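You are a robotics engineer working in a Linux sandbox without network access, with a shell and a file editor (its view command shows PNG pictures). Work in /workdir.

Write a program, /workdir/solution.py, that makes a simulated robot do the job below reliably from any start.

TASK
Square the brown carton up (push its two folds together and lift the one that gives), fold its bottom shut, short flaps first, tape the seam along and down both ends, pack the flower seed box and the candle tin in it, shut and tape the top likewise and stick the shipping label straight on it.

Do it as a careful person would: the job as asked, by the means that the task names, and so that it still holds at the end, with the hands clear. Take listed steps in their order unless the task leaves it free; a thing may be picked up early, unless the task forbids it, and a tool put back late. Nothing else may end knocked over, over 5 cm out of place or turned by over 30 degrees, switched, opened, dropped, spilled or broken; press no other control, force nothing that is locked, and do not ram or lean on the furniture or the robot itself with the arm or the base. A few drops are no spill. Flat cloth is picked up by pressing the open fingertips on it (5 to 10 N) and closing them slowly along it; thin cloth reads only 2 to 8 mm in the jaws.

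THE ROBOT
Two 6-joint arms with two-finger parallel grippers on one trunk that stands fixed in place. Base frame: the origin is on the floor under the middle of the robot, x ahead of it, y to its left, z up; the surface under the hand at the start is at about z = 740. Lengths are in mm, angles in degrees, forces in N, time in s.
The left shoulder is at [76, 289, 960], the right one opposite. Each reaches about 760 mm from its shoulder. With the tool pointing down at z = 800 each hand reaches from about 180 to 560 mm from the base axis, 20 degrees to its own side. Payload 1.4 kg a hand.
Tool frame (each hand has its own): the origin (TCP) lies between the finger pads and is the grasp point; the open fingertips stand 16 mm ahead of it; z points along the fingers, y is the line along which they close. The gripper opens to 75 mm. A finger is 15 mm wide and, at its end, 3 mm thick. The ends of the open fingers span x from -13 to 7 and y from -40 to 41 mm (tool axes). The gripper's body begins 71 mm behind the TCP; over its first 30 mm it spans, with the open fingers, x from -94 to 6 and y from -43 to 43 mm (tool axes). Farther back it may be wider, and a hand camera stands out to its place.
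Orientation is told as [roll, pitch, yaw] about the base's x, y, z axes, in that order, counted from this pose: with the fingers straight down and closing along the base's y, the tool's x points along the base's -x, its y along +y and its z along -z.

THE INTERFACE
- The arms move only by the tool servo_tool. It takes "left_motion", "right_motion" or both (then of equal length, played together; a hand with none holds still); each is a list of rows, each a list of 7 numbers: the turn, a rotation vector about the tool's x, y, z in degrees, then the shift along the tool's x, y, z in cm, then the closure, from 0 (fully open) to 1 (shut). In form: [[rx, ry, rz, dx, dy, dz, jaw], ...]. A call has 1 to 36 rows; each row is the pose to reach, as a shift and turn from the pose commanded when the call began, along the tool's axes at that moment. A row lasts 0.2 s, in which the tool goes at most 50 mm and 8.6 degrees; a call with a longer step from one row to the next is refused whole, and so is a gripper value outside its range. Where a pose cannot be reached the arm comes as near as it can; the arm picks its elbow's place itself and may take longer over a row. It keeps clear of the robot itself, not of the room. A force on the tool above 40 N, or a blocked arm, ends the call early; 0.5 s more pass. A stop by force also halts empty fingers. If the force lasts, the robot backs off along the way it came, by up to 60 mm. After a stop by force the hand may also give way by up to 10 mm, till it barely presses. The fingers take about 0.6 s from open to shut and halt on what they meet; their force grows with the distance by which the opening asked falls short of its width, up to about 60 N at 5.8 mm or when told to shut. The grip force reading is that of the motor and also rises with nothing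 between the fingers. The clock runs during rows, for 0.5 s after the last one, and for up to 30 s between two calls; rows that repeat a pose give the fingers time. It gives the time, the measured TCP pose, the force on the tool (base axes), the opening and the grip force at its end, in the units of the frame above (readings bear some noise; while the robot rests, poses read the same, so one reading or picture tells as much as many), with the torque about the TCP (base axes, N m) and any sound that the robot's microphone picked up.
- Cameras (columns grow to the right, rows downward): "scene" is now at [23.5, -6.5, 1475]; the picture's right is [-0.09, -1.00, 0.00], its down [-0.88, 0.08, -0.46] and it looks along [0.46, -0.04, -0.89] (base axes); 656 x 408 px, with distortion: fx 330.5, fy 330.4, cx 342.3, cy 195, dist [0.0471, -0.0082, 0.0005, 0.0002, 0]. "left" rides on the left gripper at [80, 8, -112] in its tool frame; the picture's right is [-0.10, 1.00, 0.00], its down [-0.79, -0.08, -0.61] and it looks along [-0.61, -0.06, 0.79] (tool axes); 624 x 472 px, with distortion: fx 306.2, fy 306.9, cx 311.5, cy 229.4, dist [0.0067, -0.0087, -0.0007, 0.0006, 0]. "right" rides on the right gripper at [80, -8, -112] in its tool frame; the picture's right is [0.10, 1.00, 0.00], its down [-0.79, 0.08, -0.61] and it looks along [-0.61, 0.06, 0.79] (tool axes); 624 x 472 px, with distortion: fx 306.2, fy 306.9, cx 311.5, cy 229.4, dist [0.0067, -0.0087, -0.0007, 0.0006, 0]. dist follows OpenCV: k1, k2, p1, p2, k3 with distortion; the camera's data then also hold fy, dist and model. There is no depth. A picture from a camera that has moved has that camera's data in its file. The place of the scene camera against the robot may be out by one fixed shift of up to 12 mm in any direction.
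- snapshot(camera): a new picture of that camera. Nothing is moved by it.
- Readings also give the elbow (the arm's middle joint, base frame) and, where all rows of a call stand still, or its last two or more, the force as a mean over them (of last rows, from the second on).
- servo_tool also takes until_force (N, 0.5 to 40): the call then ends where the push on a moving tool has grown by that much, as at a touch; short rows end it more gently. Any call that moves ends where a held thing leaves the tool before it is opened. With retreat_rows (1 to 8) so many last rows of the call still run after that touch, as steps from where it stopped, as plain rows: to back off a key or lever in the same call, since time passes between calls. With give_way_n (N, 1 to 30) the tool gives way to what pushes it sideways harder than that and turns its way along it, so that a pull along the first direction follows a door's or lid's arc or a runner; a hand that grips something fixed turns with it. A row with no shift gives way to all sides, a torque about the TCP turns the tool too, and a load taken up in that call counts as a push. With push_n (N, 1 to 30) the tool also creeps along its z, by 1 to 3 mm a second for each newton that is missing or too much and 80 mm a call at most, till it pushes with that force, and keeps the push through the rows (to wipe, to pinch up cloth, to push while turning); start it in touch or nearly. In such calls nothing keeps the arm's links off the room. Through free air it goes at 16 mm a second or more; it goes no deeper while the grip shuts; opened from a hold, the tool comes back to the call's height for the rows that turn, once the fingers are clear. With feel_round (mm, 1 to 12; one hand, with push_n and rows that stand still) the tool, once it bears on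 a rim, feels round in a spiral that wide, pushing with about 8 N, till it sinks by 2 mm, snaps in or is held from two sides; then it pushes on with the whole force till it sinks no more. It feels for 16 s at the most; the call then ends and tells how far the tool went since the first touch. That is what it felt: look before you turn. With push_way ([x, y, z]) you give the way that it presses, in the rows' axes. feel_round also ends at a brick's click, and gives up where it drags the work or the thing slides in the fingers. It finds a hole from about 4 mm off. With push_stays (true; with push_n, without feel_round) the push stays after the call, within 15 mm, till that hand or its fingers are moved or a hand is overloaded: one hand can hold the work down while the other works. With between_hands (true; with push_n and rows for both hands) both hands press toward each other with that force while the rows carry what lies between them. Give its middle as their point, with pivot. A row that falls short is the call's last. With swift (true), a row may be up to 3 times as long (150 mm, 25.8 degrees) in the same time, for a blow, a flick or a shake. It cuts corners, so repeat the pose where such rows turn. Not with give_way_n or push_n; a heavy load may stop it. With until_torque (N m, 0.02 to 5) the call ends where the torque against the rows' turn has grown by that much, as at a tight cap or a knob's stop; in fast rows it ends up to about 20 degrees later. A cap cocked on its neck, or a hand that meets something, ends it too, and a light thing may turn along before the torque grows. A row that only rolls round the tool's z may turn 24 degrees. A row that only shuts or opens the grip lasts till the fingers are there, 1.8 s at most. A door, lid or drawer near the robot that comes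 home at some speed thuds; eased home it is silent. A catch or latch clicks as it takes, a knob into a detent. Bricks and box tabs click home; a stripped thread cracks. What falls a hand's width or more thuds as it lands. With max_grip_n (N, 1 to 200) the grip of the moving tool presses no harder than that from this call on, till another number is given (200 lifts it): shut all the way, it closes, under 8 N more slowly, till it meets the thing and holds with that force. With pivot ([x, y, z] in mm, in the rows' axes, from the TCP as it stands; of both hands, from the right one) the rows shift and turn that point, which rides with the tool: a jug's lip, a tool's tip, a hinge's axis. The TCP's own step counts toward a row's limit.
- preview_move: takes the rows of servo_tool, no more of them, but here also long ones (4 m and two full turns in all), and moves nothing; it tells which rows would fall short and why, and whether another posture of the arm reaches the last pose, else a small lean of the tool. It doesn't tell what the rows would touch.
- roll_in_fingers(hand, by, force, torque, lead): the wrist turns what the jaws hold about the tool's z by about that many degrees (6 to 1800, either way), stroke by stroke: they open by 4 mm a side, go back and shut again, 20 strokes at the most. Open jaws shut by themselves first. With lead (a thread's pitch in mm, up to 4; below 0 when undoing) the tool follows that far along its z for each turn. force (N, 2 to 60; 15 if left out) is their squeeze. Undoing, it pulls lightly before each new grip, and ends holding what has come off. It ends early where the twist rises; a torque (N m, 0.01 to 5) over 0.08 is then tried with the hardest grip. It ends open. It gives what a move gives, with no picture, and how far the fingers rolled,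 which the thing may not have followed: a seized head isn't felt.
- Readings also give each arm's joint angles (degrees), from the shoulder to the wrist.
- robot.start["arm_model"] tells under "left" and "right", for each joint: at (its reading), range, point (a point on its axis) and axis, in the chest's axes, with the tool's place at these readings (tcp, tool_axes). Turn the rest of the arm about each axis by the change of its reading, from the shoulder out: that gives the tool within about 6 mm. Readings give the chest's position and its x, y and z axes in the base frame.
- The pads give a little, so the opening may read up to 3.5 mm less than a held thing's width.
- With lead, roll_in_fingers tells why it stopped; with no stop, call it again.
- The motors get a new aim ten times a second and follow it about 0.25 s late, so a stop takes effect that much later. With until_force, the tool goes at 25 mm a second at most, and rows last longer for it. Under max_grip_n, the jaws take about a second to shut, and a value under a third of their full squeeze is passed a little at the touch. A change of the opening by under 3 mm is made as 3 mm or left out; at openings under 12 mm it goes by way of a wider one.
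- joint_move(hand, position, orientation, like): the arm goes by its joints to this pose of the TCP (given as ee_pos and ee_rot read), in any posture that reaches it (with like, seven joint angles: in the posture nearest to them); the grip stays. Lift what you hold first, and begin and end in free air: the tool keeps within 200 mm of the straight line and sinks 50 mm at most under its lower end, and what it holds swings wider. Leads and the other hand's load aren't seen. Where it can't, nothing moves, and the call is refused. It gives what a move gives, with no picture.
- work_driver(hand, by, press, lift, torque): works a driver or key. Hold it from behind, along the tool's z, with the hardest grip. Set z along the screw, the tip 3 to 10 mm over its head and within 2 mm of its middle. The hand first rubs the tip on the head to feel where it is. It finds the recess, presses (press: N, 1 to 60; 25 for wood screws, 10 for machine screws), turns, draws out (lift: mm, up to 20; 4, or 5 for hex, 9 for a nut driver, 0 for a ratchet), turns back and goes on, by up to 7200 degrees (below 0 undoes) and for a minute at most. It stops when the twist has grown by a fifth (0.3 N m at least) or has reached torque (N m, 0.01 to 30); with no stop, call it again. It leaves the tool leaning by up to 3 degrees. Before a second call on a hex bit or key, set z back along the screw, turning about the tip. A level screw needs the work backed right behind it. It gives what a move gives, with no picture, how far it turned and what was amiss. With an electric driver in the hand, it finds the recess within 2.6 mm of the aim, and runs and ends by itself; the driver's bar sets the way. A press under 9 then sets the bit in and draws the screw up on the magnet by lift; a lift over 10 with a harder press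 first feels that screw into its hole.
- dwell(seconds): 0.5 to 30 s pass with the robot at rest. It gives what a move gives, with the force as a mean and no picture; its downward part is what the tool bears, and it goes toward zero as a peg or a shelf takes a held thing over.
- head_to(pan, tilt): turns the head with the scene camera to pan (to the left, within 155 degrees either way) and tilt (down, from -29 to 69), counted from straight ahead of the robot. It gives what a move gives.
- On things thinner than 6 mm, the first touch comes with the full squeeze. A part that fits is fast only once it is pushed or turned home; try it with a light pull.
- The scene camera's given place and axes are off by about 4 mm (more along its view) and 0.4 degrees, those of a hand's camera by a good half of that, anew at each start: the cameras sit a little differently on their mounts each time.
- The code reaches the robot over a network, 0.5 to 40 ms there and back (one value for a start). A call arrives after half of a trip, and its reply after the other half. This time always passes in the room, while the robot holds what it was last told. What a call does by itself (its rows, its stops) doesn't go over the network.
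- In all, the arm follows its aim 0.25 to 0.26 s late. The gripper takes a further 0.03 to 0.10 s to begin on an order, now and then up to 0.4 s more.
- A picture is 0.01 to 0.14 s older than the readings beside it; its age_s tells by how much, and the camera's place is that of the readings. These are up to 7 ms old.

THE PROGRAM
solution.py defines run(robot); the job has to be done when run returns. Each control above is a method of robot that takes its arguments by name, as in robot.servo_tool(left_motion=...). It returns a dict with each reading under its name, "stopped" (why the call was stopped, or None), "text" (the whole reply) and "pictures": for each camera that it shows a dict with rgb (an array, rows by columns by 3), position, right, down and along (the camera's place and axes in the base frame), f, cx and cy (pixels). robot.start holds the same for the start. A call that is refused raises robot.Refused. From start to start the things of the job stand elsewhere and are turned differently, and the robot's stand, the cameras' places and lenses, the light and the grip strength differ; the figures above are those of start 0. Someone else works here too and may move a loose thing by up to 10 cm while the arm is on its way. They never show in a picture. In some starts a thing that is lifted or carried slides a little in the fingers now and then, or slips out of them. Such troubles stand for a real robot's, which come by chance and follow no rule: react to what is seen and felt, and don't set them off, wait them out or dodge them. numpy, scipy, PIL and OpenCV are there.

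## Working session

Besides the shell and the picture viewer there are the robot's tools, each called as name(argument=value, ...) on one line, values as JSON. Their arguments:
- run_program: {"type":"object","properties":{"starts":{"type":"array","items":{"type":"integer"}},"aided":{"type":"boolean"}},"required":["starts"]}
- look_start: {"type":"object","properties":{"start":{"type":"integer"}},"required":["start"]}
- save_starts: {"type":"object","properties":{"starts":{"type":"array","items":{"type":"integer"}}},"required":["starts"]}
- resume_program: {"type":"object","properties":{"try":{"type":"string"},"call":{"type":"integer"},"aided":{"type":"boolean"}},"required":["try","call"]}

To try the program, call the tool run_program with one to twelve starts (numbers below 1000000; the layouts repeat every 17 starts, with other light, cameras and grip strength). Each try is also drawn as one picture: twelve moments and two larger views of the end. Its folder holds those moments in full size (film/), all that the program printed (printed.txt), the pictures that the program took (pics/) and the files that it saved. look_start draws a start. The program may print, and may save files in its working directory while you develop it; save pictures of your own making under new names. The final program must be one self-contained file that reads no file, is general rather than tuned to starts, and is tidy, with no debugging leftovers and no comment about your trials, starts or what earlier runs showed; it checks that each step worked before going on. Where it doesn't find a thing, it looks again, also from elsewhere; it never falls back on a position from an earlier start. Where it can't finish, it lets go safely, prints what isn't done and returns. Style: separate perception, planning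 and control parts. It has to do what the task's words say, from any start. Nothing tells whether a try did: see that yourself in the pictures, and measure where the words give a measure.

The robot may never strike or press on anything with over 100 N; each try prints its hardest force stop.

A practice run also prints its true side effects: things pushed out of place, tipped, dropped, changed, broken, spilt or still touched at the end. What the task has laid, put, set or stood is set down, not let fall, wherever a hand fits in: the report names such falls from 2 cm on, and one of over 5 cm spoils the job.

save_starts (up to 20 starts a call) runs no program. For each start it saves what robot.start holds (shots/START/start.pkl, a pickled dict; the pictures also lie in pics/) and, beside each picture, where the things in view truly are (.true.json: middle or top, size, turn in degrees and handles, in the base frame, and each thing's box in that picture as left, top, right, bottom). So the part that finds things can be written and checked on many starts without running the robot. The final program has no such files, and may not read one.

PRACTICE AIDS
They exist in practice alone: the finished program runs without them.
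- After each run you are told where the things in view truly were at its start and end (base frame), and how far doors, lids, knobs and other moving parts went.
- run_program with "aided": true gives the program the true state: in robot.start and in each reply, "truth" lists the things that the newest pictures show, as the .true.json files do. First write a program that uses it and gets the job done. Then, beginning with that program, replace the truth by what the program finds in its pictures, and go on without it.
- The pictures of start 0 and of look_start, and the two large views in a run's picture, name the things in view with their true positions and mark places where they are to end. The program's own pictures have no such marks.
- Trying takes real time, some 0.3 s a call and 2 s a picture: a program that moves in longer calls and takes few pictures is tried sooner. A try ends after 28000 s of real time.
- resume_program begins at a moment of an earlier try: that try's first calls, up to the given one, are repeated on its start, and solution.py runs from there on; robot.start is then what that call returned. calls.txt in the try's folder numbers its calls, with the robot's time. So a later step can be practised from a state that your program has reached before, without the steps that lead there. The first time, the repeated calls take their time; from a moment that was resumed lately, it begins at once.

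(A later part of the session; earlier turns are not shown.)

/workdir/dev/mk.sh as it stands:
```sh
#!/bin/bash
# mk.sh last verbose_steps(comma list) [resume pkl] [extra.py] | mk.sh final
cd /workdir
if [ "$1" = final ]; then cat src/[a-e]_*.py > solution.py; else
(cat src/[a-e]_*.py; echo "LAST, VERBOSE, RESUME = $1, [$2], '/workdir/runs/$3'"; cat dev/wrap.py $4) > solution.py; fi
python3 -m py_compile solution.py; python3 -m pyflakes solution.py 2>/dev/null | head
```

```bash
cd /workdir; sed -n 1,30p runs/113_start114/log.txt | cut -c1-220; ls runs/113_start114/pics | head -30; sed -n 186,196p runs/113_start114/log.txt | cut -c1-200; cat dev/rips.py; grep -n "def find_roller" -A28 src/b_perception.py
```

```text
433 520s == step 10 tape the bottom
434 520s find carton [ 429.2 -131.    -0.9] [88. 83. 55. 55.] q0.93
434 520s find tape gun [ 478.5 -535.6   14. ] [] q0.73
436 524s held_up -4,2,-7
444 528s   refit q0.81 d4
444 528s approach right tape gun [ 482.2 -534.7   14.3]
456 537s grip right 22.1 14.3 1,0,3
458 539s grip right 21.9 51.1 1,0,3
463 543s held_up -10,4,-16
464 544s RESYNC right
472 558s held_up -4,6,-1
480 561s   refit q-0.51 d176
480 561s roller off None
480 561s !! trouble: the tape gun does not sit well in the hand
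487 571s held_up -22,-6,-37
488 572s RESYNC right
502 586s held_up 1,-3,1
503 586s find carton [ 429.1 -131.1   -0.8] [89. 85. 54. 56.] q0.92
503 586s find tape gun [ 489.3 -543.6   15.2] [] q0.74
505 591s held_up 0,0,-2
514 595s   refit q0.81 d6
514 595s approach right tape gun [ 494.5 -541.    15.4]
528 605s grip right 21.9 14.8 1,-2,3
530 607s grip right 21.9 52.1 1,-2,3
534 610s held_up -1,-1,1
540 623s held_up -1,-1,-4
548 626s   refit q0.69 d16
548 626s roller off [ 0.3 -3.7  1. ]
549 626s   refit q0.92 d0
551 632s held_up -4,-1,-9
1056_scene.json
1056_scene.png
1062_right.json
1062_right.png
1068_right.json
1068_right.png
1094_scene.json
1094_scene.png
1095_scene.json
1095_scene.png
1239_scene.json
1239_scene.png
1243_left.json
1243_left.png
475_scene.json
475_scene.png
476_scene.json
476_scene.png
486_right.json
486_right.png
492_right.json
492_right.png
523_scene.json
523_scene.png
546_scene.json
546_scene.png
557_right.json
557_right.png
563_right.json
563_right.png
1047 1089s   refit q0.45 d22
1047 1089s roller off [ 2.2 -6.8  2.4]
1048 1089s   refit q0.92 d0
1050 1093s held_up -1,2,-5
1064 1101s roll 133 -60 [132.   2. -62.] 
1066 1102s roll 123 -64 [131.  -2. -64.] 
1068 1104s roll 125 -64 [125.   2. -62.] r
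1070 1104s roll 125 -60 [125.  -1. -59.] 
1072 1105s HEARD snap, rip
1072 1105s roll 125 -55 [125.   1. -53.] sr
1074 1106s roll 125 -48 [125.   0. -48.] 
import sys,re,glob
for d in sorted(sum((glob.glob(f'/workdir/runs/{a}_*') for a in sys.argv[1:]),[])):
    out=''
    for l in open(d+'/log.txt'):
        if 'roller off' in l: out+=' | '
        m=re.search(r' roll (-?\d+) (-?\d+) \[(.*)\] ?(\w*)',l)
        if m:
            x,z=int(m[1]),int(m[2]); a=[int(float(v)) for v in m[3].split()]
            if x==125 and z in (-52,-63,-69): out+=f'({a[2]})'
            if m[4]: out+=f' F{a[2]}{m[4]} ' if x>110 else f' N{a[2]}{m[4]}' if x<-110 else m[4]
    print(d.split('/')[-1],re.sub(' +',' ',out))
355:def find_roller(view, empty, gun):
356-    """How far the upright gun's roller is from where that frame puts it, or None; empty is the same view without it."""
357-    view.hidden |= (cv2.dilate(empty.maps['card'], np.ones((3, 3))) > 0) & (np.abs(view.tones - empty.tones).max(0) < 0.22)
358-    roller = apply(gun, ROLLER)
359-    sight = pose(roller, aim(roller - view.T[:3, 3], gun[:3, 2]))
360-    tape = [np.vstack([cylinder(*ROLLER[:2], 12, 5, 53), cylinder(115, -15, 1, 5, 53)]), gun_shape()['card'][0]]
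361-    layers = dict(card=[apply(inv(sight) @ gun, solid) for solid in tape])
362-    match = Match(view, lambda: layers, sight, 50)
363-    frames = [sight @ shift(x, y, 0) for x in range(-40, 41, 5) for y in range(-25, 26, 5)]
364-    seen = refine(view, lambda: layers, max(frames, key=lambda frame: match.score(layers, frame)))
365-    return seen.frame[:3, 3] - roller if seen.quality > 0.3 else None
366-
367-
368-def find_poster(view):
369-    """The leaning poster, by where its paper meets the table; the frame lies under the middle of its foot."""
370-    red, blue, light = view.tones
371-    paper = np.float32((np.hypot(red - 0.22, blue - 0.08) < 0.13) & (light > -0.15) & (view.hidden == 0))
372-    foot = np.array(list(product((8, -8), range(-200, 201, 20), (0,))), float)
373-    beside = np.array(list(product((8, 20), (-235, -220, 220, 235), (0,))), float)
374-    places = np.array(list(product(range(520, 881, 5), range(-550, 101, 15), (0,))), float)
375-    best = Seen(None, (), -1.0)
376-    for yaw in range(-20, 21, 2):
377-        on = sample(paper, view.project(places[:, None] + apply(on_table(0, 0, yaw), np.vstack([foot, beside]))), 0)
378-        quality = on[:, :21].mean(1) - on[:, 21:42].mean(1) - 0.4 * on[:, 42:].mean(1)
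379-        if quality.max() > best.quality:
380-            best = Seen(on_table(*places[quality.argmax(), :2], yaw), (), quality.max())
381-    return best
382-
383-
```

```bash
cd /workdir; ls runs/113_start114/pics/*scene.png; python3 dev/show.py tmp/a.png 3 3 runs/113_start114/pics/523_scene.png:300,60,480,240 runs/113_start114/pics/59*_scene.png:300,60,480,240 2>&1 | tail -2; cat dev/show.py; sed -n 490,525p runs/113_start114/calls.txt | cut -c1-200
```

```text
runs/113_start114/pics/1056_scene.png
runs/113_start114/pics/1094_scene.png
runs/113_start114/pics/1095_scene.png
runs/113_start114/pics/1239_scene.png
runs/113_start114/pics/475_scene.png
runs/113_start114/pics/476_scene.png
runs/113_start114/pics/523_scene.png
runs/113_start114/pics/546_scene.png
runs/113_start114/pics/592_scene.png
runs/113_start114/pics/593_scene.png
runs/113_start114/pics/728_scene.png
runs/113_start114/pics/741_scene.png
runs/113_start114/pics/770_scene.png
runs/113_start114/pics/781_scene.png
runs/113_start114/pics/798_scene.png
runs/113_start114/pics/831_scene.png
runs/113_start114/pics/846_scene.png
runs/113_start114/pics/857_scene.png
runs/113_start114/pics/882_scene.png
runs/113_start114/pics/897_scene.png
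runs/113_start114/pics/904_scene.png
runs/113_start114/pics/959_scene.png
runs/113_start114/pics/964_scene.png
runs/113_start114/pics/977_scene.png
runs/113_start114/pics/984_scene.png
                  ~~^^^^^^^^^^^^^^^^^^^^^^^^^^^^^^^^^^
TypeError: 'NoneType' object is not subscriptable
#!/usr/bin/env python3
"""show.py out cols scale files... ; hand pictures are turned upright; file:x0,y0,x1,y1 crops"""
import sys, cv2, numpy as np, os
out, cols, sc = sys.argv[1], int(sys.argv[2]), float(sys.argv[3])
ims = []
for f in sys.argv[4:]:
    crop = None
    if ':' in f:
        f, c = f.split(':'); crop = list(map(int, c.split(',')))
    im = cv2.imread(f)
    if ('_left' in f or '_right' in f) and not os.environ.get('RAW'): im = im[::-1, ::-1].copy()
    if crop: im = im[crop[1]:crop[3], crop[0]:crop[2]]
    im = cv2.resize(im, None, fx=sc, fy=sc, interpolation=cv2.INTER_CUBIC if sc > 1 else cv2.INTER_AREA)
    cv2.putText(im, os.path.basename(f)[:-4], (3, 14), 0, 0.5, (0, 255, 255), 1)
    ims.append(im)
h = max(i.shape[0] for i in ims); w = max(i.shape[1] for i in ims)
ims = [cv2.copyMakeBorder(i, 0, h - i.shape[0], 0, w - i.shape[1], 0) for i in ims]
while len(ims) % cols: ims.append(np.zeros_like(ims[0]))
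cv2.imwrite(out, np.vstack([np.hstack(ims[i:i + cols]) for i in range(0, len(ims), cols)]))
490 573.2 s servo_tool
491 573.2 s preview_move
492 577.0 s servo_tool
493 577.0 s preview_move
494 579.1 s servo_tool
495 579.1 s preview_move
496 580.1 s servo_tool
497 580.1 s preview_move
498 581.8 s servo_tool
499 581.9 s preview_move
500 583.2 s servo_tool
501 583.2 s preview_move
502 586.4 s servo_tool
503 586.4 s snapshot
504 587.5 s preview_move
505 590.6 s servo_tool
506 590.6 s preview_move
507 591.4 s servo_tool
508 591.4 s preview_move
509 592.1 s servo_tool
510 592.1 s preview_move
511 593.0 s servo_tool
512 594.0 s dwell
513 595.0 s dwell
514 595.0 s snapshot
515 595.1 s preview_move
516 596.4 s servo_tool
517 596.5 s preview_move
518 597.2 s servo_tool
519 598.2 s dwell
520 598.2 s snapshot
521 598.3 s preview_move
522 599.4 s servo_tool
523 599.5 s preview_move
524 600.4 s servo_tool
525 600.4 s preview_move
```

```bash
cd /workdir; P=runs/113_start114/pics; python3 dev/show.py tmp/a.png 3 2 $P/523_scene.png:280,60,520,280 $P/592_scene.png:280,60,520,280 $P/1094_scene.png:280,60,520,280
```

```text
(no output)
```

View /workdir/tmp/a.png

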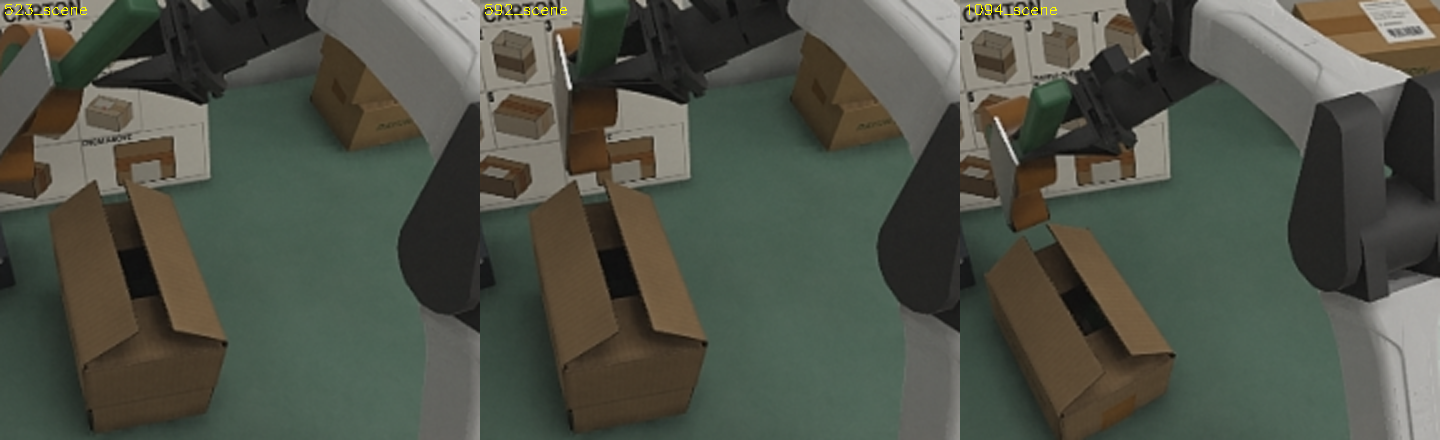

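```bash
cd /workdir; grep -A14 "== step 10" runs/105_start114/log.txt | cut -c1-150; for r in runs/10[35]_* runs/10[6-9]_* runs/11*; do echo $r $(grep -A3 "grip right 2[0-9]" $r/log.txt | grep -o "grip right.*\|held_up.*\|RESYNC" | cut -c1-40 | tr '\n' ';' | sed 's/grip right/G/g; s/held_up/h/g' | cut -c1-200) $(grep -o "roller off.*" $r/log.txt | cut -c11-); done; sed -n 60,254p src/d_control.py
```

```text
433 520s == step 10 tape the bottom
433 520s find carton [ 429.2 -131.2   -0.8] [89. 83. 54. 56.] q0.92
433 520s find tape gun [ 478.6 -535.9   14.2] [] q0.73
435 525s held_up -5,2,-7
444 530s   refit q0.81 d5
444 530s approach right tape gun [ 482.9 -533.7   14.3]
456 538s grip right 21.9
460 540s held_up 1,-2,4
466 553s held_up -1,0,-5
472 556s   refit q0.66 d14
472 556s roller off [ 0.  -0.5  0.1]
473 556s   refit q0.93 d1
475 561s held_up -2,-1,-5
489 570s roll 122 -52 [133.   2. -44.] 
491 571s roll 125 -52 [127.   2. -43.] 
runs/103_start82 G 22.1;h -1,1,0;G 21.8;h -1,5,-2;h 1,-2,-5;G 21.8;h 0,-2,8;h 3,-2,4; [ 0.8 -9.2 2.4] [ 4.8 -12.2 5.4]
runs/103_start84 G 21.8;h 0,4,3;h -3,-1,1;G 21.8;h -1,1,1;h -3,1,-3; [-0.6 -6.2 0.8] [ 0.9 -8.1 1.6]
runs/103_start88 G 21.7;h 1,3,5;h -2,2,-2;G 21.7;h -1,2,1;h -2,6,-2; [ 1.1 -10.6 4.1] [ 0.3 -10.3 2.9]
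runs/103_start90 G 22.1;h -2,1,-2;G 21.8;h 3,1,7;h 1,-2,-3;G 21.8;h 2,3,6;h -2,2,-1; [ 0.6 -2.8 1.2] [ 1.9 -7.3 3.1]
runs/103_start91 G 22.0;h -2,0,0;h -2,-2,-3;G 22.0;h -1,1,1;h 0,-1,-4; [ 1.9 -2.3 2.5] [ 4.7 -9.5 5.3]
runs/103_start92 G 22.0;h 1,-1,4;h -1,-1,-4;G 22.0;h 1,0,7;h 0,1,0; [ 2.4 -3.9 3.3] [ 5.3 -8. 5.6]
runs/103_start95 G 21.9;h 0,1,5;h -3,-2,-2;G 21.9;h -3,2,1;h -5,-2,-7; [-0.4 -4.3 0.4] [ 3.1 -8. 3.4]
runs/103_start98 G 21.9;h 0,0,3;h -1,1,-2;G 21.9;h -2,1,4;h -3,1,-5; [ 0.8 -4. 1.7] [ 0.7 -5.3 1.6]
runs/105_start100 G 22.0;h -2,3,1;RESYNC;G 22.0;h -7,8,-9;RESYNC;G 22.0;h -2,1,-3;h -2,-1,-7;G 22.0;h 0,5,-2;h -2,4,-2; [-2.7 2.8 -3.2] [ 0. -4.7 0.5]
runs/105_start102
runs/105_start103 G 21.8;h -2,-2,2;h -1,0,-7;G 21.9;h -1,2,4;h 0,0,-2; [ 0.4 -2.6 0.9] [ 3.1 -10.5 3.8]
runs/105_start104 G 21.9;h -2,-2,4;h -2,2,-1;G 21.9;h -1,-2,6;h -1,1,0;G 21.8;h 1,0,7;h -2,1,0; [-0.3 -5.3 0.6] [ 0.1 -3.3 0.7] [-1. -7.4 -0.2]
runs/105_start106 G 21.8;h -1,1,0;h -1,2,-3;G 21.8;h 0,3,3;h -2,3,-4; [-2. -5. -1.] [ 1.6 -8.9 2.2]
runs/105_start110 G 21.8;h -3,-2,4;h -2,1,0;G 21.9;h -2,-1,2;h -4,-1,0; [ 0.1 1.1 -0.2] [ 2.2 -2.9 2.2]
runs/105_start111 G 22.0;h -1,1,4;h 1,0,1;G 21.8;h 0,-1,4;h -4,3,-1;G 21.8;RESYNC;G 22.0;h 1,-1,5;h 0,2,-3; [-0.7 -0.6 -0.6] [-2.2 22.2 -4.3] [ 1. -11.3 2.1]
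runs/105_start113 G 21.8;h 2,1,10;h 1,-1,-3;G 21.8;h -1,2,3;h 1,1,0; [-2.1 -3. -1.5] [0.4 2.4 0. ]
runs/105_start114 G 21.9;h 1,-2,4;h -1,0,-5;G 21.9;h 0,-1,1;h -2,0,-4; [ 0. -0.5 0.1] [ 1.7 -7.9 2.2]
runs/107_start103 G 22.1 16.9 -1,1,0;G 21.8 56.9 -1,1,0;h -2,-1,4;h -3,0,-5; [ 0.8 -3.2 1.5]
runs/108_start114
runs/109_start114
runs/110_start114 G 21.9 14.5 0,1,0;G 21.9 51.7 0,1,0;h 0,-2,1;h -2,1,-7;G 21.9 14.8 1,1,1;G 21.9 51.6 0,1,1;h -1,-1,1;h 0,0,-3; [-0. -0.5 0.1] [ 2.7 -8. 3. ]
runs/111_start114 G 21.9 15.4 1,-1,5;G 21.9 51.4 1,-1,5;h -1,3,2;h -2,0,-5; [-0.5 -7.5 1. ]
runs/112_start114 G 21.9 15.1 2,-1,4;G 21.9 51.4 2,-1,4;h -2,2,2;h -1,-1,-6; [-1.4 -4.9 -0.5]
runs/113_start114 G 22.1 14.3 1,0,3;G 21.9 51.1 1,0,3;h -10,4,-16;RESYNC;h -4,6,-1;G 21.9 14.8 1,-2,3;G 21.9 52.1 1,-2,3;h -1,-1,1;h -1,-1,-4;G 21.9 14.6 0,-1,2;G 21.9 52.0 0,0,2;h -3,0,0;h 2,0,-3; None [ 0.3 -3.7 1. ] [ 2.2 -6.8 2.4]
    def pose(self):
        return self.model.fk(self.q)

    def as_obstacle(self):
        return OtherArm(self.model, self.q, self.width, self.carried)

    def commands(self, path, push):
        """What to command so that the tool truly follows the path, against its friction and a growing push."""
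        before, out = self.model.ik(self.goal), []
        for q, force in zip(self.model.ik(np.array(path)), np.linspace(self.push, push, len(path) + 1)[1:]):
            self.lead = np.clip(self.lead + 3 * (q - before), -self.FRICTION, self.FRICTION)
            before = q
            torques = self.model.torques(q, force, self.point) + self.model.torques(q, self.load[3] * Z, self.load[:3])
            out.append(self.told.bent(q - self.offset + self.lead + self.trim + torques / self.STIFFNESS))
        self.goal, self.push = path[-1], np.array(push, float)
        return list(self.told.fk(np.clip(out, self.told.lo + 1, self.told.hi - 1)))


class Rig:
    """Moves both arms along paths of true poses, and takes pictures."""

    def __init__(self, robot):
        self.robot = robot
        self.arm = {hand: Arm(hand, robot.start) for hand in HANDS}
        self.left, self.right = self.arm['left'], self.arm['right']
        self.calibration = Calibration({hand: arm.told for hand, arm in self.arm.items()})
        self.sounds = []

    def take(self, reply):
        self.sounds += str(reply.get('heard') or '').replace(',', ' ').split()
        for arm in self.arm.values():
            arm.update(reply)
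        return reply

    def dwell(self, seconds):
        self.take(self.robot.dwell(seconds=seconds))

    def come_to_rest(self):
        for _ in range(5):
            before = [arm.reading for arm in self.arm.values()]
            self.dwell(0.5)
            if all(apart(T, arm.reading) < 0.8 for T, arm in zip(before, self.arm.values())):
                break

    def held_up(self, hand, by):
        """Tells whether a hand stays that far from its goal, also when it has stopped swinging."""
        if np.linalg.norm(self.arm[hand].lag) > by:
            self.come_to_rest()
        return np.linalg.norm(self.arm[hand].lag) > by

    def look(self, camera='scene', with_loads=False):
        """Takes a picture and blanks the arms in it, and what they carry unless that is to be seen."""
        if camera in HANDS or with_loads:
            self.come_to_rest()
        picture = self.robot.snapshot(camera=camera)['pictures'][camera]
        view = View(picture, camera, self.arm[camera].reading if camera in HANDS else None)
        view.T = self.calibration.camera(view)
        for hand, arm in self.arm.items():
            view.hide(arm_solids(arm.model, arm.q, arm.width, NOTHING if with_loads else arm.carried, hand == camera))
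        return view

    def send(self, commands, gaps, strict=False, **options):
        """Plays commanded poses. A strict move is left out if it would fall short."""
        before, rows = {hand: self.arm[hand].command for hand in commands}, []
        for i in range(len(next(iter(commands.values())))):
            parts = max(len(line(before[hand], path[i], 49, 8.4)) for hand, path in commands.items())
            rows += [{hand: (blend(before[hand], path[i], (k + 1) / parts), gaps[hand][i]) for hand, path in commands.items()}
                     for k in range(parts)]
            before = {hand: path[i] for hand, path in commands.items()}
        for first in range(0, len(rows), 36):
            chunk = rows[first:first + 36]
            motions = {f'{hand}_motion': [self.row(hand, *row[hand]) for row in chunk] for hand in commands}
            forecast = self.robot.preview_move(**motions)['text']
            if strict and 'fall short' in forecast:
                for hand in commands:
                    self.arm[hand].goal = self.arm[hand].pose
                raise OutOfReach('an arm has no free way')
            for hand in commands:
                self.arm[hand].command, self.arm[hand].gap = chunk[-1][hand]
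            reply = self.take(self.robot.servo_tool(**motions, **options))
            stopped = str(reply['stopped'] or '')
            let_go = re.search(r'row (\d+) \((\w+) hand\): the held thing left', stopped)
            harmless = not stopped or let_go and not self.arm[let_go[2]].gripping
            if let_go:
                self.arm[let_go[2]].gripping = False
            for hand in commands:
                if stopped or f'{hand} hand would fall short' in forecast or f'{hand} hand out of reach' in reply['text']:
                    self.resync(hand, harmless)
            if not harmless:
                raise Trouble(stopped.split(';')[0])
            if stopped:
                rest = rows[first + int(let_go[1]) - 1:]
                return self.send(*[{hand: [row[hand][i] for row in rest] for hand in commands} for i in (0, 1)], **options)

    def row(self, hand, command, gap):
        step = inv(self.arm[hand].command) @ command
        return [float(x) for x in (*logr(step[:3, :3]), *step[:3, 3] / 10, np.clip(1 - gap / OPENING, 0, 1))]

    def resync(self, hand, keep_goal):
        """Makes the commanded pose known again after a move that did not end as told."""
        arm = self.arm[hand]
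        goal, push = arm.goal, arm.push
        arm.forget()
        try:
            self.take(self.robot.joint_move(hand=hand, position=arm.command[:3, 3].tolist(),
                                            orientation=to_rpy(arm.command[:3, :3]).tolist()))
        except self.robot.Refused:
            pass
        if keep_goal:
            arm.goal, arm.push = goal, push

    def play(self, paths, gaps=None, push=None, **options):
        """Follows one true pose a row with each hand."""
        n = max(len(path) for path in paths.values())
        commands, opening = {}, {}
        for hand, path in paths.items():
            arm = self.arm[hand]
            commands[hand] = arm.commands(list(path) + [path[-1]] * (n - len(path)), (push or {}).get(hand, arm.push))
            opening[hand] = np.broadcast_to((gaps or {}).get(hand, arm.gap), n)
        self.send(commands, opening, **options)

    def move(self, goals, step=40.0, turn=7.0, rows=0, gaps=None, push=None):
        """Straight lines to a pose, or through a list of poses, for each hand."""
        paths = {}
        for hand, stops in goals.items():
            before, paths[hand] = self.arm[hand].goal, []
            for T in stops if isinstance(stops, list) else [stops]:
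                paths[hand] += line(before, T, step, turn, rows)
                before = T
        self.play(paths, gaps, push)

    def press(self, rows=3, **forces):
        """Changes the hands' pushes where they stand."""
        self.play({hand: [self.arm[hand].goal] * rows for hand in forces}, push=forces)

    def travel(self, hand, goal, obstacles, gap=None, gentle=False):
        """Goes to a pose through free air."""
        arm = self.arm[hand]
        gap = arm.gap if gap is None else gap
        balls = np.vstack([hand_balls(max(gap, arm.width)), arm.carried])
        obstacles = [*obstacles, *BODY, self.arm[OTHER[hand]].as_obstacle()]
        for margin in (25, 45, 70):
            way, miss = find_route(arm, arm.model.ik(arm.goal), arm.model.ik(goal), balls, obstacles, margin)
            if miss > margin:
                break
            try:
                rows = rows_along(arm.model, way, *((25, 5) if gentle else (40, 7)))
                self.play({hand: rows}, {hand: gap}, {hand: 0 * Z}, strict=True)
            except OutOfReach:
                continue
            if self.held_up(hand, 18):
                arm.trim = np.zeros(6)
                self.resync(hand, False)
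                self.move({hand: goal}, 10)
            return
        raise OutOfReach(f'the {hand} arm has no free way')

    def settle(self, *hands, tries=3):
        """Trims the commands till the hands are at their goals; for free air only."""
        for _ in range(tries):
            off = {self.arm[hand]: (self.arm[hand].lag, self.arm[hand].trim) for hand in hands
                   if np.linalg.norm(self.arm[hand].lag) > 1.5}
            if not off:
                break
            for arm in off:
                arm.learn()
            self.play({arm.name: [arm.goal] for arm in off})
            for arm, (lag, trim) in off.items():
                if np.linalg.norm(lag) > 8 and arm.lag @ lag > 0.85 * lag @ lag:
                    arm.trim = trim
                    raise Trouble(f'the {arm.name} hand is held up by something')

    def creep(self, hand, path):
        """Follows a way in free air and trims the commands as it goes, so that the joints' friction does not turn round."""
        for goal in path[:-1]:
            self.play({hand: [goal] * 2})
            self.arm[hand].learn()
        self.play({hand: [path[-1]] * 2})

    def insist(self, ways, most, balanced=dict):
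        """Pushes harder along these ways till the hands are at their goals."""
        for _ in range(3):
            if max(np.linalg.norm(self.arm[hand].lag) for hand in ways) > 4:
                self.press(2, **balanced({hand: self.arm[hand].needed_push(way, most) for hand, way in ways.items()}))

    def jaws(self, hand, gap, rows=4, **options):
        self.arm[hand].gripping = False
        self.send({hand: [self.arm[hand].command] * rows}, {hand: [gap] * rows}, **options)

    def grip(self, hand, force):
        self.jaws(hand, 0, 7, max_grip_n=force)
        self.arm[hand].gripping = True
        return self.arm[hand].width
```

```bash
cd /workdir; sed -i 's/z in (-52,-63,-69)/z in (-52,-63,-69,-64)/' dev/rips.py; python3 dev/rips.py 113 112 111 110 105; grep -n "rip\|snap" runs/113_start114/calls.txt | head -3; ls runs/113_start114/
```

```text
105_start100  | (-46) F-23r rrrrrrrrrrr N-13r N-45r N-56s | (-50) F-30r F-14r rrrrrrrrrrrr N-20r N-26r N-46r N-55sr
105_start102 
105_start103  | (-49) F-23r rrrrrrrrrrrr N-15r N-27r N-43r N-56s | (-48) F-36r F-8r rrrrrrrrrrrr N-21r N-28r N-46r N-60sr
105_start104  | (-47) F-33r F-24r F-5r rrrrrrrrrrr N3r N1r N-2r | rr N-19r N-36r N-53r N-58s | (-49) F-26r rrrrrrrrrrrr N-24r N-50r N-60sr
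105_start106  | (-51) F-24r rrrrrrrrrrrr N-17r N-50r N-59s | (-48) F-33r F-14r rrrrrrrrrrr N-21r N-46r N-61sr
105_start110  | (-46) F-30r rrrrrrrrrrr N-19r N-25r N-51r N-62s | (-51) F-43r F-25r rrrrrrrrrrrr N-24r N-51r N-66sr
105_start111  | (-45) F-32r rrrrrrrrrrrrr N-31r N-48r N-59s | (-53) F-29r | (-50) F-26r rrrrrrrrrrrr N-21r N-46r N-57sr
105_start113  | (-51) F-35r F-13r rrrrrrrrrrrr N-12r N-25r N-42r N-55s | (-53) F-41r F-22r rrrrrrrrrrrr N-22r N-47r N-56sr
105_start114  | (-43) F-28r rrrrrrrrrrr N-10r N-24r N-48r N-53s | (-54) F-28r rrrrrrrrrrrr N-21r N-49r N-57sr
110_start114  | (-60) F-34r F-15r rrrrrrrrrrrr N-29r N-45r N-62s | (-62) F-43r F-17r rrrrrrrrrrrr N-18r N-34r N-44r N-60sr
111_start114  | (-68)(-62) F-28r F-18r rrrrrrrrrrrr N-10r N-23r N-46r N-52s
112_start114  | 
113_start114  | | (-62) F-55r F-33r F-14r rrrrrrrrrrrr N-14r N-28r N-47r N-57s | (-62) F-62r F-53sr F-41r F-15r rrrrrrrrrrrr N-20r N-47r N-63sr
6:6 6.5 s snapshot
11:11 13.1 s snapshot
15:15 18.7 s snapshot
calls.txt
far60.png
film
film.png
log.txt
pics
printed.txt
solution.py
state10.pkl
state11.pkl
state12.pkl
state13.pkl
state14.pkl
state15.pkl
state16.pkl
```

```bash
cd /workdir; dev/mk.sh 17 "" x tmp/far.py
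```

```text
(no output)
```

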